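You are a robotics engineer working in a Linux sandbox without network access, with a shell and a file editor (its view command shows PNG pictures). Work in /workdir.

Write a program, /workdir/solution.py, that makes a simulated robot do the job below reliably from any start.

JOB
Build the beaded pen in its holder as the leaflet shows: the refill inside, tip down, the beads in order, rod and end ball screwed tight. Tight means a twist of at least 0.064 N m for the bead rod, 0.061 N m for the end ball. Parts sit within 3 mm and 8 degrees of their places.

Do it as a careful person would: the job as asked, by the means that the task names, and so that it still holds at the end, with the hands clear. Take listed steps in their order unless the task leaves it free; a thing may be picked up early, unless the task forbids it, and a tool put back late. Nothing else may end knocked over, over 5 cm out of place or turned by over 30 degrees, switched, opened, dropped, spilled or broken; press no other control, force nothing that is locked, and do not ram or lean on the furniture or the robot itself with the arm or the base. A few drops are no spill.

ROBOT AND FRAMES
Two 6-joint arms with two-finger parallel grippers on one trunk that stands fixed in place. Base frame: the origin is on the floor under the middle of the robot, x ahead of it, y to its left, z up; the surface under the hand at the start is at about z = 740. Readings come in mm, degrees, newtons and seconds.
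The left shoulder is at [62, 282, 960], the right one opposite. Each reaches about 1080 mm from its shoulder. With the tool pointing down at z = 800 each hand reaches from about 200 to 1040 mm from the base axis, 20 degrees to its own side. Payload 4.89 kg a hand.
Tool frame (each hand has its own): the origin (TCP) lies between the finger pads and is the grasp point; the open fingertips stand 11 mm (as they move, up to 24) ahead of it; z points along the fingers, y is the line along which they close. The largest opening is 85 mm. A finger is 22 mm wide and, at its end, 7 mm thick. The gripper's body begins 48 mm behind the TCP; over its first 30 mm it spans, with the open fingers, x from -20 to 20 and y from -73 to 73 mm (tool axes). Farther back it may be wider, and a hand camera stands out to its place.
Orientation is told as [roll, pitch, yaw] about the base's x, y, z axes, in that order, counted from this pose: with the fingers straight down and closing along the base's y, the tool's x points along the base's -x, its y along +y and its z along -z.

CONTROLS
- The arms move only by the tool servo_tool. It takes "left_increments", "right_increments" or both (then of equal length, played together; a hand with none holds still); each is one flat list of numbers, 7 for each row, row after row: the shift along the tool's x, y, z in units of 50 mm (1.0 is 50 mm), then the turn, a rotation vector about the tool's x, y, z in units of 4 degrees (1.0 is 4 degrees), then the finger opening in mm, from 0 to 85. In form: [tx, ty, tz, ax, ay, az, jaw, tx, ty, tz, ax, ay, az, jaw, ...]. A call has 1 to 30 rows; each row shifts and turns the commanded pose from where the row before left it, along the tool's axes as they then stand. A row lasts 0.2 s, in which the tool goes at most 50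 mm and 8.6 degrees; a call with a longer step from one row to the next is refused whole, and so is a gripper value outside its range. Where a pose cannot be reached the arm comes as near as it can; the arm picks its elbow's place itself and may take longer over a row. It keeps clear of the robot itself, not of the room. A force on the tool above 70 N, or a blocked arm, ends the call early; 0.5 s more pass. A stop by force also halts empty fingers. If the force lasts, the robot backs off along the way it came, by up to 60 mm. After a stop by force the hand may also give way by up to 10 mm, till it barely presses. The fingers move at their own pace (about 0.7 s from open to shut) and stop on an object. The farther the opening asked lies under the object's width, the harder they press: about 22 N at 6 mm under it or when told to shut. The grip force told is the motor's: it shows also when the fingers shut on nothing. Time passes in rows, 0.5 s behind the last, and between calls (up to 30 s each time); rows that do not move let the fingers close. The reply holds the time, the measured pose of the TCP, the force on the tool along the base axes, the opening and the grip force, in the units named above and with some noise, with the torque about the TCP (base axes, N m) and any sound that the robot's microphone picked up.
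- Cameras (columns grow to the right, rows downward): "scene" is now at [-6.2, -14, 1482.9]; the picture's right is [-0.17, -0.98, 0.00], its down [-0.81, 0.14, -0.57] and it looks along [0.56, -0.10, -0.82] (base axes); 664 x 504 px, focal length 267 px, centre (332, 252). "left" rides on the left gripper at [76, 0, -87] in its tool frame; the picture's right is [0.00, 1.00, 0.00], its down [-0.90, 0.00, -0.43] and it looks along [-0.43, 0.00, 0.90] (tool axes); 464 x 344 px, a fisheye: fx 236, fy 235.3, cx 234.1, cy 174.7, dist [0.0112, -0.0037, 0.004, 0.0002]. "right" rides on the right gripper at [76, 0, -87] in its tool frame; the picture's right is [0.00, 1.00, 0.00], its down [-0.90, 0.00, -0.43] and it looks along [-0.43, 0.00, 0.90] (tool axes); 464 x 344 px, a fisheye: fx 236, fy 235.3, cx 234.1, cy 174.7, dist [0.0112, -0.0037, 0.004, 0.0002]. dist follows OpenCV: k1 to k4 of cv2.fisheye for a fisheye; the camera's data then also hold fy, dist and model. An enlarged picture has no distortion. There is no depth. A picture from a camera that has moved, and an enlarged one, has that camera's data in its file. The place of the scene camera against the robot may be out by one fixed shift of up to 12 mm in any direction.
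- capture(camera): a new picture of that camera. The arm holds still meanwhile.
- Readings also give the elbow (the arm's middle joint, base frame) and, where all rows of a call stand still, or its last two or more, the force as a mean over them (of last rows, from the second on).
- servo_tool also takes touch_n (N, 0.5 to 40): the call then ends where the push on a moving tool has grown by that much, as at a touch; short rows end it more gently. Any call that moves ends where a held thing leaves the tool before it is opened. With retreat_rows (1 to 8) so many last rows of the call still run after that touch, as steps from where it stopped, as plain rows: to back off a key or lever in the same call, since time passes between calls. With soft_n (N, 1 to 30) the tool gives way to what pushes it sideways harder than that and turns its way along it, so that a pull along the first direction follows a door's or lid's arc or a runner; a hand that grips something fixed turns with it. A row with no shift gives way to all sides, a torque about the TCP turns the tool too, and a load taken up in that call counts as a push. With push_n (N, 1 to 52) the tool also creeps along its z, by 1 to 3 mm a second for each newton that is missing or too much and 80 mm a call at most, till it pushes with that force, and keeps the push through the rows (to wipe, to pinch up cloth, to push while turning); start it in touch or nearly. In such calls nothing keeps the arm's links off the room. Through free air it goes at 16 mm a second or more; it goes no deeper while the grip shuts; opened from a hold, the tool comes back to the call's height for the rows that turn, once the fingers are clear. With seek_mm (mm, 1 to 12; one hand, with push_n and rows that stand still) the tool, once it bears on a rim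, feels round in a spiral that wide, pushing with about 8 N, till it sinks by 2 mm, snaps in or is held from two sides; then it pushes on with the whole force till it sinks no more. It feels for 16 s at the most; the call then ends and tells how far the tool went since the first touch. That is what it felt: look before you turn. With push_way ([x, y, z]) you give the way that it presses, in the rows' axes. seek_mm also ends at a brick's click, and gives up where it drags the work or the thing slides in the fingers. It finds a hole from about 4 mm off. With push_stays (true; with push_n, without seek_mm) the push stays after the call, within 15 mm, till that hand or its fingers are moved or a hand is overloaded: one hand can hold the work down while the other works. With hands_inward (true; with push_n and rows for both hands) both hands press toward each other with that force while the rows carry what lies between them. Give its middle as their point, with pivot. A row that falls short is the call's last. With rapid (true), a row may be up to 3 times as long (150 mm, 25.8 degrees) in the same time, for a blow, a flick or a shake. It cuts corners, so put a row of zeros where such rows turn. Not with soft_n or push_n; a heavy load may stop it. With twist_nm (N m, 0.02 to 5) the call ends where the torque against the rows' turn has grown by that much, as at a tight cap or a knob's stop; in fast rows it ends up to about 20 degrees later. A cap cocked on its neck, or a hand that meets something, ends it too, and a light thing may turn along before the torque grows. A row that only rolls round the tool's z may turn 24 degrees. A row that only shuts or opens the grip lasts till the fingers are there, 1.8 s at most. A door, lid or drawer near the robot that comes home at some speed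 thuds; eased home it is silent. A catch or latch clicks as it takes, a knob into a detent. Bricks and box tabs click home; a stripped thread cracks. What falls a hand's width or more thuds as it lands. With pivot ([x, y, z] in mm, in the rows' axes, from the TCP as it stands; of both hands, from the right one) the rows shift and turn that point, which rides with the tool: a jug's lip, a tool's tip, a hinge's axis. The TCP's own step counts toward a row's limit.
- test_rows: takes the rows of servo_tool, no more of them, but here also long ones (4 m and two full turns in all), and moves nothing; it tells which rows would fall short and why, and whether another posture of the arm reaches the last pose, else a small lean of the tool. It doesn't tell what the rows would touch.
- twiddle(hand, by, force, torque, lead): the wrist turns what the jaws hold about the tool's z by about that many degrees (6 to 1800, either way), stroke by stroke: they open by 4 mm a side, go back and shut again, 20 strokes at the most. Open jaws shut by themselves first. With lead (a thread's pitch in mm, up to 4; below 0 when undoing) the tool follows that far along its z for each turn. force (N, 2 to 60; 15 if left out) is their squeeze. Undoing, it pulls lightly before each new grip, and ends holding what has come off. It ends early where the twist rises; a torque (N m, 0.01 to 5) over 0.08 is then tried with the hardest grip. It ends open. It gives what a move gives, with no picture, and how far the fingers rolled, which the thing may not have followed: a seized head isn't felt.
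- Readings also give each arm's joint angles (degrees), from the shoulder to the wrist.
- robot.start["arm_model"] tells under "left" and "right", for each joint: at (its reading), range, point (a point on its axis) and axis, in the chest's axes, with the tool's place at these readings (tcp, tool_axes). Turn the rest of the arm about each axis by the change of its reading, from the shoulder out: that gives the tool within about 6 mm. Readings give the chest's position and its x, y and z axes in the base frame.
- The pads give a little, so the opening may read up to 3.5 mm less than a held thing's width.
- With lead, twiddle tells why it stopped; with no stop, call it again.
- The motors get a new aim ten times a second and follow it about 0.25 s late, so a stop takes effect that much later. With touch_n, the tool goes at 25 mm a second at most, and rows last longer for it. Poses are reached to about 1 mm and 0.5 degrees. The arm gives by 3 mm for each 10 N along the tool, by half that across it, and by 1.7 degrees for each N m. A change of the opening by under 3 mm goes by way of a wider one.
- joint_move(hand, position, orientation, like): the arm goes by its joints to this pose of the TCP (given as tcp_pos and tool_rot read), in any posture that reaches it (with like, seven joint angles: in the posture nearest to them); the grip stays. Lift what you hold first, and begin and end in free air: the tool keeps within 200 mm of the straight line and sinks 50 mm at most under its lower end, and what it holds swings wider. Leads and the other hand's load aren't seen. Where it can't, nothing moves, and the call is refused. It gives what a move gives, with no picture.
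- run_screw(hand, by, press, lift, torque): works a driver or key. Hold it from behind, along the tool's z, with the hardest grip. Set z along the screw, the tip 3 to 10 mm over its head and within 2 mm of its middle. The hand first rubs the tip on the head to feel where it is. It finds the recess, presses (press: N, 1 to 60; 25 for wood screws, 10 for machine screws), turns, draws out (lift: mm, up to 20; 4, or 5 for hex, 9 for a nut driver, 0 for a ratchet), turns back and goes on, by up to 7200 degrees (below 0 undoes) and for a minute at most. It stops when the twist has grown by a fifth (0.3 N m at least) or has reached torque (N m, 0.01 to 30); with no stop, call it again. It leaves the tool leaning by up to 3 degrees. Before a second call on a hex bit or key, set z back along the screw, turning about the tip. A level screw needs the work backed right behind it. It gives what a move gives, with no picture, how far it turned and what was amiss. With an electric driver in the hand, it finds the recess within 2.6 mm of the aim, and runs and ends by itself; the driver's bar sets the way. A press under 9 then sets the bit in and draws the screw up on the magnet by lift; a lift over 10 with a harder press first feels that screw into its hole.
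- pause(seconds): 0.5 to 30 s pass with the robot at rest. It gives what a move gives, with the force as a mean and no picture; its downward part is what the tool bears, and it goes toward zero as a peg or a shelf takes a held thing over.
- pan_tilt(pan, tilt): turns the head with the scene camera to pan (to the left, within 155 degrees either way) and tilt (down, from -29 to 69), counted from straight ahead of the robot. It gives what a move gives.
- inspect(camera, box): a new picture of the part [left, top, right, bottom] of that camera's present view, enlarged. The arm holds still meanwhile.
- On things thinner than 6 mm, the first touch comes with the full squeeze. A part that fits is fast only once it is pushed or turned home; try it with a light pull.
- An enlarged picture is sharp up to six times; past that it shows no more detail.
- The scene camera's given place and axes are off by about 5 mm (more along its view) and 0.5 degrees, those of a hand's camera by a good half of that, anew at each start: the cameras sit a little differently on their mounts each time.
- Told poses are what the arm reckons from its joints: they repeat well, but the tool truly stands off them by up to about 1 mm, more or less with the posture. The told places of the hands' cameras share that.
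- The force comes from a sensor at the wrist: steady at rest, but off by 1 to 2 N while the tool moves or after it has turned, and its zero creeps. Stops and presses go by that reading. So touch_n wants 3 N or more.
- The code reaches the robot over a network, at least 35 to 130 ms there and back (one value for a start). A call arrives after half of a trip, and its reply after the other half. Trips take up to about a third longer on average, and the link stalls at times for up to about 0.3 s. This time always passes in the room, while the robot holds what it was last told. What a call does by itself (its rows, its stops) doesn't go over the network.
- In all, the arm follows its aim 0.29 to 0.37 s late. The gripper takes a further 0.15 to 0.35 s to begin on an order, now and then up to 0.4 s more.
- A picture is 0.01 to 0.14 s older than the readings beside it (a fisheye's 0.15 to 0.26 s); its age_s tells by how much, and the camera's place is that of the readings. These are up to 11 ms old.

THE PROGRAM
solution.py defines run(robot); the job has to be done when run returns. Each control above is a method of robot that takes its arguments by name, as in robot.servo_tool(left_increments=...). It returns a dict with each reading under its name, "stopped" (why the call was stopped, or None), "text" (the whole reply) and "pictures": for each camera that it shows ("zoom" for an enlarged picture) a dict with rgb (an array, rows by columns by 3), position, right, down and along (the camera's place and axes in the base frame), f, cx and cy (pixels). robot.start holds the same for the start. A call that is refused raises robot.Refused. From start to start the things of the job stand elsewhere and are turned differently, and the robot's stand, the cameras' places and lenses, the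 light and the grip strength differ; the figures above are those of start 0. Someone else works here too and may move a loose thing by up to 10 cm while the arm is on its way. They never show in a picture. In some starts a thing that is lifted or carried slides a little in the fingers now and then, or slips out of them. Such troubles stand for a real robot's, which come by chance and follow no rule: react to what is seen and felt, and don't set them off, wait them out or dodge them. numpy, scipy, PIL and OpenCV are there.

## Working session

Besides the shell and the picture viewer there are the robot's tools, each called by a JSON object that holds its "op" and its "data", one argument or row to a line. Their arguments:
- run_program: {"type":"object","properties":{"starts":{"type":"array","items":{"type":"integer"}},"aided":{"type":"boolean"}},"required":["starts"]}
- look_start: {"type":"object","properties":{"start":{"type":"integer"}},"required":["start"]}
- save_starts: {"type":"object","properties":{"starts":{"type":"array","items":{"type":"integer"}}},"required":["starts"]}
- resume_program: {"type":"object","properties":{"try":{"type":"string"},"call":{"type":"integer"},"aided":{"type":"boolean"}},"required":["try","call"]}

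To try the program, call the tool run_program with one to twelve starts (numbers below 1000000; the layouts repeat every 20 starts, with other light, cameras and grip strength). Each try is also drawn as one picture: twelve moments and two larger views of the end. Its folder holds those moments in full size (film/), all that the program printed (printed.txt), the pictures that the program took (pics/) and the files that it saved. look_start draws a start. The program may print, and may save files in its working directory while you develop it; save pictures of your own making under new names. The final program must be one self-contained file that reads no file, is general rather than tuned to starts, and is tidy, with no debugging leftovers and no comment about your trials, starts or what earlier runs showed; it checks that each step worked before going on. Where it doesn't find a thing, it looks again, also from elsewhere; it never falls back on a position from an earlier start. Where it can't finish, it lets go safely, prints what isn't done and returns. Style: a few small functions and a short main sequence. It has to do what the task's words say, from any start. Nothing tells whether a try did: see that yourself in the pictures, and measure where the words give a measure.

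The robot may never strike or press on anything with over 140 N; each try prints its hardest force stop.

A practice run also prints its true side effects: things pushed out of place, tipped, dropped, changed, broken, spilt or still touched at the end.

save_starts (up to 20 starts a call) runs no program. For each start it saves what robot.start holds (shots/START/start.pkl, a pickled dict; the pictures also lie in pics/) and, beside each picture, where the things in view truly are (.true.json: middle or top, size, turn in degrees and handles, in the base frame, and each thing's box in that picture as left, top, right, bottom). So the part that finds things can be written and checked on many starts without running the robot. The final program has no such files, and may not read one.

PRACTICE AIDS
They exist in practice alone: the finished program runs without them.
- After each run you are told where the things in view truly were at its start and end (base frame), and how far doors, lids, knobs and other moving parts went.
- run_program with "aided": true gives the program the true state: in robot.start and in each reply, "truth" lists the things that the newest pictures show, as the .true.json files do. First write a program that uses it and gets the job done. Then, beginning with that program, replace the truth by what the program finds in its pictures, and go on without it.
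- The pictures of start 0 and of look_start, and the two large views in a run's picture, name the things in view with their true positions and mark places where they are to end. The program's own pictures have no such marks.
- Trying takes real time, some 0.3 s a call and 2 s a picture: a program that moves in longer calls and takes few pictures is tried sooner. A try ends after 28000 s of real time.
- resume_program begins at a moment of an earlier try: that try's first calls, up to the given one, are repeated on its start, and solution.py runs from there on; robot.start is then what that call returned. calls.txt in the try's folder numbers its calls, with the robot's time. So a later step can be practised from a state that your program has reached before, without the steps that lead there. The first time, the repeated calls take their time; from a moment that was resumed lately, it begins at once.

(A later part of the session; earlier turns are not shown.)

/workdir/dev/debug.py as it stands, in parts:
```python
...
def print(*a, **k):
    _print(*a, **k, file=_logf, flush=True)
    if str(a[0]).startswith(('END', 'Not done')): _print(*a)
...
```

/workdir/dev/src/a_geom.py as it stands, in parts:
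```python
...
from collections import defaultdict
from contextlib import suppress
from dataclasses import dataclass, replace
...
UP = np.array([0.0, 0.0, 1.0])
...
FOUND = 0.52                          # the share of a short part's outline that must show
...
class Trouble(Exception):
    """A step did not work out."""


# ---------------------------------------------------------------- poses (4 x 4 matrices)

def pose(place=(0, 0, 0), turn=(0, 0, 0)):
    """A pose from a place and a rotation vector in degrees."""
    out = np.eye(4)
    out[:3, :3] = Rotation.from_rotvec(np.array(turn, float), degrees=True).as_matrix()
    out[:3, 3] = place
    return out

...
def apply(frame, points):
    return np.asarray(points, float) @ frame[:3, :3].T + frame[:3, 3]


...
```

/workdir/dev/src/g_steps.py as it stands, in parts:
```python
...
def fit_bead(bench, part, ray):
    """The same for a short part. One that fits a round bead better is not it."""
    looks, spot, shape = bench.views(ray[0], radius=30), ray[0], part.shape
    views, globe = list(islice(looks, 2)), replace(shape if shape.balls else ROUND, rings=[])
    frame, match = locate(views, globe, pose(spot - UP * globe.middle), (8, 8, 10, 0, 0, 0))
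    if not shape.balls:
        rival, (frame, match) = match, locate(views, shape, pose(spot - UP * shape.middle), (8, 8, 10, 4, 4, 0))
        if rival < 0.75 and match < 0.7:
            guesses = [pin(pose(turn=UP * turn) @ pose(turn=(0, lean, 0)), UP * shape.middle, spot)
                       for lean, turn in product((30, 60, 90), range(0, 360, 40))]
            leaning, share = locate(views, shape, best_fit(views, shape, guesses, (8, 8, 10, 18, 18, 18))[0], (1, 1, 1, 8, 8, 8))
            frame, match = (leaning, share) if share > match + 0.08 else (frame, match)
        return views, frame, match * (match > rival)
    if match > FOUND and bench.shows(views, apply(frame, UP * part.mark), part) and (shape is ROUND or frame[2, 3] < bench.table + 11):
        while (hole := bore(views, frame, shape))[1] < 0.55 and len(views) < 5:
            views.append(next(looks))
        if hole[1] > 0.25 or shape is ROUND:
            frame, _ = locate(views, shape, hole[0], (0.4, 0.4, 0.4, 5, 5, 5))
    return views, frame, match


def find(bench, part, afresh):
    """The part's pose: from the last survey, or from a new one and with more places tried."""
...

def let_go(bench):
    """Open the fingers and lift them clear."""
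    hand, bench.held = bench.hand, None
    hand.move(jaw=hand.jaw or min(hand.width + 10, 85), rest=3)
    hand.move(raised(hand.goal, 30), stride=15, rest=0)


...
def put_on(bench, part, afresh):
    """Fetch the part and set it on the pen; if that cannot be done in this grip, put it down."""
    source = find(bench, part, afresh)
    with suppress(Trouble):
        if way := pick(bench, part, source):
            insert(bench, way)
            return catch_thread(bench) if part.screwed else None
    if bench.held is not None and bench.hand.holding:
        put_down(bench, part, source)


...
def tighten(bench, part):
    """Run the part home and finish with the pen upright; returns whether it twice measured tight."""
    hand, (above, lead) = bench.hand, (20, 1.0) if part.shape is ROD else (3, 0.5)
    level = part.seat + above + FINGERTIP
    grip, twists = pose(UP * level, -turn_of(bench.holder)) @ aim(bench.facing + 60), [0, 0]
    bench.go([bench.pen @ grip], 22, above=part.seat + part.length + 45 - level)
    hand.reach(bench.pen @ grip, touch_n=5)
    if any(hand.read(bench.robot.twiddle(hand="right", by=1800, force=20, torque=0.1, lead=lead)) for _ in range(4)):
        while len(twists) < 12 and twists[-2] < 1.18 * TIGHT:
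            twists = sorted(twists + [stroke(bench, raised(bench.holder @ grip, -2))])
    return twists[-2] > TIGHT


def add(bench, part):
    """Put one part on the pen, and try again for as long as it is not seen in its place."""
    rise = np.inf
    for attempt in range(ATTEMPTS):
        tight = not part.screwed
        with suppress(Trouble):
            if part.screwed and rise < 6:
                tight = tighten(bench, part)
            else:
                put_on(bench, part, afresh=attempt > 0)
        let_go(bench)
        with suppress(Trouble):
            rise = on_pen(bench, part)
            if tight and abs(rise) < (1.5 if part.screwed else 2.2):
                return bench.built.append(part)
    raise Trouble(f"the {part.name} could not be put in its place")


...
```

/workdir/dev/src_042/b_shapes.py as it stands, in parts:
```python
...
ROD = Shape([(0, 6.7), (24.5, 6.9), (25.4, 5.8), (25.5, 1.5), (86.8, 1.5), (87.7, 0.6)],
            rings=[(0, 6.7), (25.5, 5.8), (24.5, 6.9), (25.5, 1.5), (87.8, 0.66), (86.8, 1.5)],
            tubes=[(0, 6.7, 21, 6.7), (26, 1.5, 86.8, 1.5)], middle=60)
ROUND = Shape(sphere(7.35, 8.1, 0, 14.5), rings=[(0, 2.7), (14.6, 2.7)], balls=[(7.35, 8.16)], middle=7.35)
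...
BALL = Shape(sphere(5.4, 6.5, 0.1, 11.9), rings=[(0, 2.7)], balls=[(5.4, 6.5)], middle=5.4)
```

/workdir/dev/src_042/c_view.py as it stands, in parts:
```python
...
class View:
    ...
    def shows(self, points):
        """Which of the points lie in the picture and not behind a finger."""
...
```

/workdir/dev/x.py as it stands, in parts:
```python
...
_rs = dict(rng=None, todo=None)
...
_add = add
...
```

```bash
cd /workdir && cat dev/drop.py; for n in 1 4 16; do echo "=== $n"; grep -v cannot runs/042_start$n/log.txt | grep -B12 -m1 "put_down end ball" | cut -c1-200; done; sed -n 1,200p dev/debug.py
```

```text
# ==== DEV: deliberate drops
_rs = dict(rng=None, todo=None)
_go = Bench.go
def _dropgo(self, goals, jaw, above=0.0, load=()):
    name = _S['part']
    if _sys._getframe(1).f_code.co_name == 'insert' and name in _rs['todo']:
        _rs['todo'].remove(name); hand = self.hand
        goal = next(g for g in goals if hand.can(*self.route(raised(g, above), np.vstack([gripper(hand.width), *load])), g))
        poses = hand.way(self.route(raised(goal, above), np.vstack([gripper(hand.width), *load])))[1:27]; poses += poses[-1:] * 4
        k = int(_rs['rng'].uniform(0, len(poses) - 3)); rows = hand.rows(poses)
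        for i in range(k, len(poses)): rows['right_increments'][7 * i + 6] = hand.width + 6
        print(f'  DROP {name} at row {k} of {len(poses) - 4}', poses[min(k + 1, len(poses) - 1)][:3, 3])
        hand.read(self.robot.servo_tool(**rows)); hand.move(jaw=0, rest=4)
        raise Trouble('dropped on purpose')
    return _go(self, goals, jaw, above, load)
Bench.go = _dropgo
_add = add
def add(bench, part):
    if _rs['long'] and not part.long: raise Trouble('end of the long test')
    try: return _add(bench, part)
    except Trouble as t:
        print('Not done (skipped):', part.name)
        if part.length > 20 or part.screwed: raise
        i = STEPS.index(part)
        for p in STEPS[i + 1:-1]: p.seat -= part.length
        part.seat -= part.length + 1
        bench.built.append(replace(part, shape=Shape([(0, 1), (1, 1)])))
_run2 = run
def run(robot):
    rng = _rs['rng'] = np.random.default_rng(int(abs(np.sum(robot.start['pictures']['scene']['rgb'].astype(int)))) + SALT)
    long = MODE == 'long' or (MODE == 'mix' and rng.random() < 0.35)
    _rs['todo'] = [p.name for p in (STEPS[:3] if long else STEPS[3:])]
    _rs['long'] = long
    _run2(robot)
=== 1
    RISE end ball inf lean 0.0 
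[716] find end ball
[716] survey end ball
    survey 240 wood [ 0.12 -0.33  5.34]
    fit244 fit_bead m=0.88 at [621.04 -71.32 744.59] tilt 0.0 d [ 4.98 -5.56 -4.71] [0. 0. 0.]
    tint end ball True 0.07 [-0.09  0.18] [-0.1  0.2]
    bore [ 0.02  0.02 -1.  ] 1.74
    fit245 fit_bead m=0.90 at [621.05 -71.33 744.57] tilt 179.1 d [ 0.01 -0.01 -0.02] [0.  1.  0.5]
    tint end ball True 0.08 [-0.08  0.17] [-0.09  0.19]
[747] pick end ball
    fit246 pick m=0.91 at [621.12 -71.77 744.79] tilt 179.1 d [ 0.07 -0.44  0.  ] [-0.  0. -0.]
    tool [621.28 -71.85 789.83] yaw 64 tilt 0 w 12.9 held [-0.5   0.   19.65] [-0.01  0.01  1.  ] foot [  0.31 -81.12  37.32]
[753] put_down end ball
=== 4
    RISE end ball inf lean 0.3 
[632] find end ball
[632] survey end ball
    survey 471 wood [ 0.17 -0.34  4.98]
    fit472 fit_bead m=0.81 at [511.19  90.36 745.07] tilt 0.0 d [ 1.72 -0.73 -5.41] [0. 0. 0.]
    tint end ball True 0.05 [-0.18  0.28] [-0.13  0.21]
    bore [ 0.46 -0.66 -0.6 ] 0.72
    fit473 fit_bead m=0.81 at [511.2   90.34 745.07] tilt 126.1 d [ 0.01 -0.02  0.01] [-0.7  0.1 -0.8]
    tint end ball True 0.04 [-0.17  0.26] [-0.15  0.23]
[645] pick end ball
    fit474 pick m=0.59 at [511.2   89.97 745.97] tilt 126.1 d [-0.   -0.38  0.  ] [-0. -0. -0.]
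    tool [509.71  87.28 791.13] yaw 63 tilt 0 w 12.4 held [-3.03  0.   19.97] [ 0.4  -0.7   0.59] foot [-59.61  -5.27  35.18]
[651] put_down end ball
=== 16
    RISE end ball inf lean 1.1 
[764] find end ball
[764] survey end ball
    survey 429 wood [ 0.19 -0.35  5.32]
    fit430 fit_bead m=0.73 at [668.82  24.2  746.05] tilt 0.0 d [ 0.76  0.54 -4.66] [0. 0. 0.]
    tint end ball True 0.16 [-0.    0.13] [-0.01  0.15]
    bore [ 0.03  0.03 -1.  ] 1.52
    fit431 fit_bead m=0.74 at [668.8   24.18 746.06] tilt 175.9 d [-0.02 -0.01  0.01] [ 0.8 -1.7  0.4]
    tint end ball True 0.17 [-0.    0.12] [-0.01  0.13]
[777] pick end ball
    fit432 pick m=0.76 at [668.43  23.95 746.19] tilt 175.9 d [-0.37 -0.23  0.  ] [ 0.  0. -0.]
    tool [663.53  18.47 791.13] yaw 50 tilt 0 w 12.5 held [-7.18  0.   19.85] [-0.07 -0.01  1.  ] foot [-16.96 -50.66  36.37]
[783] put_down end ball

# ==== DEV ONLY
import time as _time, pickle as _pickle, os as _os, sys as _sys
from PIL import Image as _I, ImageDraw as _D
np.set_printoptions(precision=2, suppress=True, linewidth=200)
_S = dict(n=0, part='', calls=0, bench=None, trouble=0)
_print, _logf = print, open('log.txt', 'w')
def print(*a, **k):
    _print(*a, **k, file=_logf, flush=True)
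    if str(a[0]).startswith(('END', 'Not done')): _print(*a)
def _ov(view, shape, frame, floor, text, guess):
    im = _I.fromarray((255 * (view.rgb / 255) ** .75).astype(np.uint8)); D = _D.Draw(im)
    for fr, c in ((guess, (0, 90, 255)), (frame, (0, 255, 0))):
        for u, v in view.pixels(outline(view, shape, fr, floor)[0]): D.rectangle([u, v, u + (c[1] > 200), v + (c[1] > 200)], fill=c)
    D.text((3, 3), text, fill=(255, 0, 255)); return im
_locate = locate
def locate(views, shape, guess, reach, axes=np.eye(4), floor=-np.inf):
    f, m = _locate(views, shape, guess, reach, axes, floor)
    fr = _sys._getframe(1); who = fr.f_code.co_name
    while who.startswith(('<', 'best_fit')): fr = fr.f_back; who = fr.f_code.co_name
    _S['n'] += 1; mid = UP * shape.middle
    d = (apply(f, mid) - apply(guess, mid)) @ axes[:3, :3]; t = turn_of(f @ inv(guess)) @ axes[:3, :3]
    if m > .45 or not who.startswith('fit_'): print(f"    fit{_S['n']} {who} m={m:.2f} at", apply(f, mid), 'tilt %.1f' % angle(f[:3, 2], UP), 'd', d, t.round(1))
    if who != 'calibrate' and (m > .45 and (who != 'fit_bead' or max(reach) < 15) or not who.startswith('fit_')):
        for i, v in enumerate(views): _ov(v, shape, f, floor, f"{_S['n']} {_S['part']} {who} {m:.2f}", guess).save(f"fit{_S['n']:03d}{'ab'[i%2]}_{who}.jpg", quality=88)
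    return f, m
_bore = bore
def bore(*a, **k):
    r = _bore(*a, **k); print('    bore', r[0][:3, 2], round(r[1], 2)); return r
_read = Hand.read
def _r(self, reply):
    s = _read(self, reply)
    ex = [l for l in reply['text'].split('\n') if l.startswith(('heard', 'fingers', 'strokes'))]
    if s or ex: print('    !', _S['calls'], 'TOUCH' if s and 'changed by as much' in s else s, ex, self.tool[:3, 3], 'F', reply[self.side + '_force'], 'w', self.width)
    return s
Hand.read = _r
_reach = Hand.reach
def _rc(self, *g, **k):
    try: return _reach(self, *g, **k)
    except Trouble as t:
        print('    REACH', t, 'goal', g[-1][:3, 3] if g else None, 'yaw %.0f' % yaw_of(g[-1]) if g else None, 'tool', self.tool[:3, 3], 'yaw %.0f' % yaw_of(self.tool), _S['last'].get('right_joint angles')); raise
Hand.reach = _rc
_shows = Bench.shows
def _sh(self, views, point, part):
    r = _shows(self, views, point, part); o = []
    for view in views:
        spread = RNG.uniform(-1, 1, (1, 200, 2)) @ view.camera[:3, :2].T * min(part.radius * 0.65, 5)
        o.append((np.median(tints(view.sample(view.rgb, point + spread)[0]), 0) - self.map.wood)[:2])
    print('    tint', part.name, r, '%.2f' % unlike(np.array(o), [part.colour]).min(), *o); return r
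Bench.shows = _sh
_Sinit = Survey.__init__
_COL = np.array([(230,200,150),(190,160,110),(90,110,140),(0,0,0),(255,255,255),(200,200,200),(100,40,10),(255,120,0),(180,160,0),(255,255,0),(0,255,0),(0,200,200),(0,0,255),(255,0,150),(150,0,255),(130,130,130)], np.uint8)
def _si(self, views, around):
    _Sinit(self, views, around); _S['n'] += 1
    _I.fromarray(_COL[self.labels].transpose(1, 0, 2)[::-1, ::-1]).save(f"fit{_S['n']:03d}_survey.png"); print('    survey', _S['n'], 'wood', self.wood)
Survey.__init__ = _si
def _trace(name, after=None):
    f = globals()[name]
    def g(bench, *a, **k):
        _S['bench'] = bench
        if a and isinstance(a[0], Part): _S['part'] = a[0].name
        print(f"[{_S['calls']}] {name} {_S['part']}")
        if name in ('add', 'insert', 'screw', 'check', 'pick'):
            st = {k: v for k, v in vars(bench).items() if k not in ('robot', 'hand', 'map', 'built', 'missed', 'laid', 'grips')}
            if hasattr(bench.map, 'labels'): bench.map.labels = bench.map.labels.astype(np.uint8)
            if name == 'add': _pickle.dump((st, len(bench.built), bench.hand.fix, bench.hand.mount, None, {k: v for k, v in vars(bench.map).items() if k not in ('tint', 'edges')}), __import__('gzip').open(f"state{_S['calls']:03d}.pkl.gz", 'wb'))
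        try: r = f(bench, *a, **k)
        except Trouble as t: print(f"  TROUBLE in {name} {_S['part']} [{_S['calls']}]: {t}"); _S['trouble'] += 1; 'no room' in str(t) and _pickle.dump((bench.things, bench.pen, len(bench.built), a[1], bench.table, bench.facing), open(f"noroom{_S['calls']:03d}.pkl", 'wb')); raise
        if after: after(bench, r)
        return r
    globals()[name] = g
def _held(b, _):
    h = b.held
    p = [s for s in STEPS if s.name == _S['part']][0]
    print('    tool', b.hand.tool[:3, 3], 'yaw %.0f' % yaw_of(b.hand.tool), 'tilt %.0f' % angle(-b.hand.tool[:3, 2], UP), 'w', b.hand.width, 'held', apply(h, UP * p.hold), h[:3, 2], 'foot', apply(inv(b.pen) @ b.hand.tool @ h, (0, 0, 0)))
_trace('calibrate', lambda b, r: print('    holder', b.holder[:3, 3], heading(b.holder[:3, 0]).round(1), 'fix', b.hand.fix[:3, 3], turn_of(b.hand.fix), 'facing', b.facing))
_trace('survey'); _trace('find'); _trace('add'); _trace('pick', _held); _trace('insert', _held); _trace('tighten', lambda b, r: print('    tight', r)); _trace('stroke', lambda b, r: (print('    TWIST %.3f' % r), _S.setdefault('tw', []).append(_S['part'][-3:] + '%.0f' % (1000 * r)))); _trace('put_down'); _trace('catch_thread'); _trace('rock', lambda b, r: print('    rocked', b.hand.tool[:3, 3], _S['last']['right_force'], b.hand.width))
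_trace('on_pen', lambda b, r: print('    RISE', _S['part'], round(r, 2), 'lean %.1f' % angle(b.pen[:3, 2], UP), ''))
class _Robot:
    def __init__(s, r): s._r = r; s.start = r.start; s.Refused = r.Refused
    def __getattr__(s, n):
        f = getattr(s._r, n)
        def g(**k):
            _S['calls'] += 1; r = f(**k)
            if n == 'test_rows':
                if 'short' in r['text']: print('    cannot', r['text'][29:130])
                return r
            _S['last'] = r; _S['t'] = r.get('time_s', _S.get('t')); return r
        return g
_run = run
def run(robot):
    t0 = _time.time(); _run(_Robot(robot)); print('END built', len(_S['bench'].built), 'troubles', _S['trouble'], 'calls', _S['calls'], 'time', _S['t'], 'real %.0f' % (_time.time() - t0), 'cpu %.0f' % _time.process_time(), *_S.get('tw', []))
```

```bash
cd /workdir && python - <<'E'
from PIL import Image, ImageDraw
import glob
fs=['runs/043_start102/pics/%03d_zoom.png'%n for n in (55,82,85,136,139,151,155,190,201,215,218,222)]
im=Image.new('RGB',(1280,960))
for i,f in enumerate(fs):
    a=Image.open(f).convert('RGB').resize((320,320)); ImageDraw.Draw(a).text((4,4),f[-12:-9],fill=(255,0,0)); im.paste(a,(i%4*320,i//4*320))
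im.save('/tmp/m102.png')
E
```

```text
(no output)
```

View /tmp/m102.png

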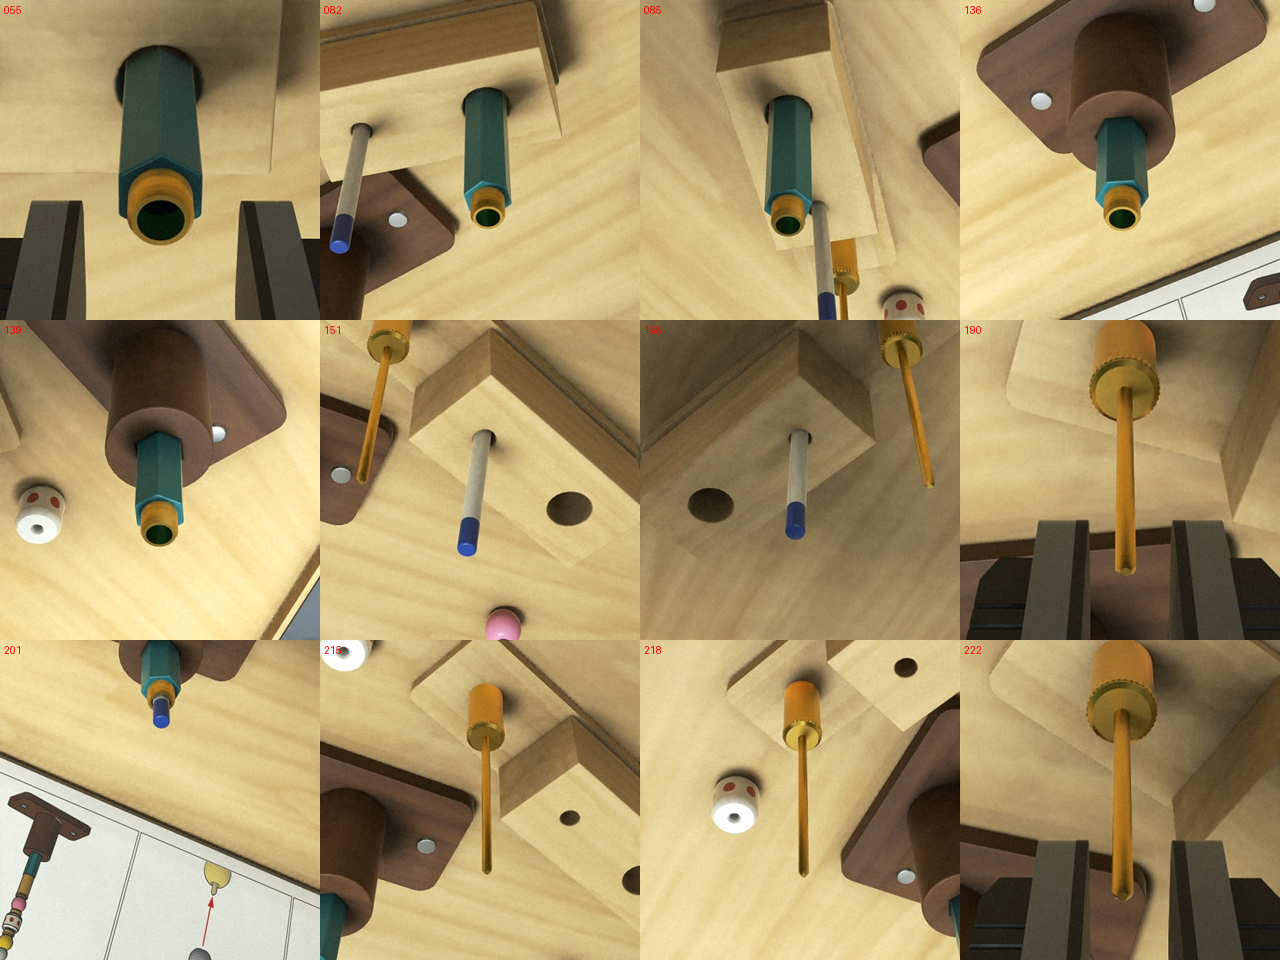

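```bash
cd /workdir && cat > dev/tmp.py <<'E'
from dev.ed import *
sub('g_steps.py',
"""    if match > FOUND and bench.shows(views, apply(frame, UP * part.mark), part) and (shape is ROUND or frame[2, 3] < bench.table + 11):
""",
"""    pegged = shape is BALL and abs(frame[2, 3] - bench.table - part.kept) < 3          # so its hole is down
    if match > FOUND and not pegged and bench.shows(views, apply(frame, UP * part.mark), part):
""",
"""    source = find(bench, part, afresh)
    with suppress(Trouble):
""",
"""    source = find(bench, part, afresh)
    with reported(part):
""",
"""    return twists[-2] > TIGHT
""",
"""    print(f"{part.name}: holds a twist of {twists[-2]:.3f} N m")
    return twists[-2] > TIGHT
""",
"""        tight = not part.screwed
        with suppress(Trouble):
""",
"""        tight = not part.screwed
        with reported(part):
""",
"""        let_go(bench)
        with suppress(Trouble):
""",
"""        let_go(bench)
        with reported(part):
""")
sub('a_geom.py',
"from contextlib import suppress", "from contextlib import contextmanager, suppress",
'''    """A step did not work out."""
''',
'''    """A step did not work out."""


@contextmanager
def reported(part):
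    """Tell of a trouble with the part, and go on."""
    try:
        yield
    except Trouble as trouble:
        print(f"{part.name}: {trouble}")
''')
E
python -m dev.tmp; grep -n "pegged\|reported" dev/src/*.py
cat > dev/dropball.py <<'E'

# ==== DEV: only the ball, dropped on purpose
_add3 = add
def add(bench, part):
    if part.long or part.screwed:
        _rs['long'] = False
        return _add(bench, part)
def tighten(bench, part, _t=tighten):
    if part.shape is ROD:
        global TIGHT
        keep, TIGHT = TIGHT, 0.02
        try: return _t(bench, part)
        finally: TIGHT = keep
    return _t(bench, part)
E
(cat dev/drop.py dev/dropball.py; echo "MODE, SALT, ATTEMPTS = 'short', 5, 9") > dev/x.py; dev/build.sh; timeout 500 python -m dev.t25 2>&1 | tail -3; timeout 200 python -m dev.t30 2>&1 | tail -3; dev/build.sh dev/x.py
```

```text
dev/src/a_geom.py:37:def reported(part):
dev/src/g_steps.py:60:    pegged = shape is BALL and abs(frame[2, 3] - bench.table - part.kept) < 3          # so its hole is down
dev/src/g_steps.py:61:    if match > FOUND and not pegged and bench.shows(views, apply(frame, UP * part.mark), part):
dev/src/g_steps.py:302:    with reported(part):
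dev/src/g_steps.py:362:        with reported(part):
dev/src/g_steps.py:368:        with reported(part):
1320 solution.py
      down yaw 60 pitch 24 at [490.43  79.59 803.83] held [-7.  -0.  21.5] [-0.5   0.   -0.87] axis 54 t1
end ball down yaw -19 pitch 0 at [ 520.  -120.   791.5] held [-0. -0. 20.] [-0. -0.  1.]
      down yaw 60 pitch -24 at [490.25  69.33 803.83] held [-0. -0. 20.] [-0. -0.  1.] axis 156 t1
 [ -0.57   0.82   0.    41.76]
 [ -0.     0.    -1.   927.37]
 [  0.     0.     0.     1.  ]]
1370 solution.py
```

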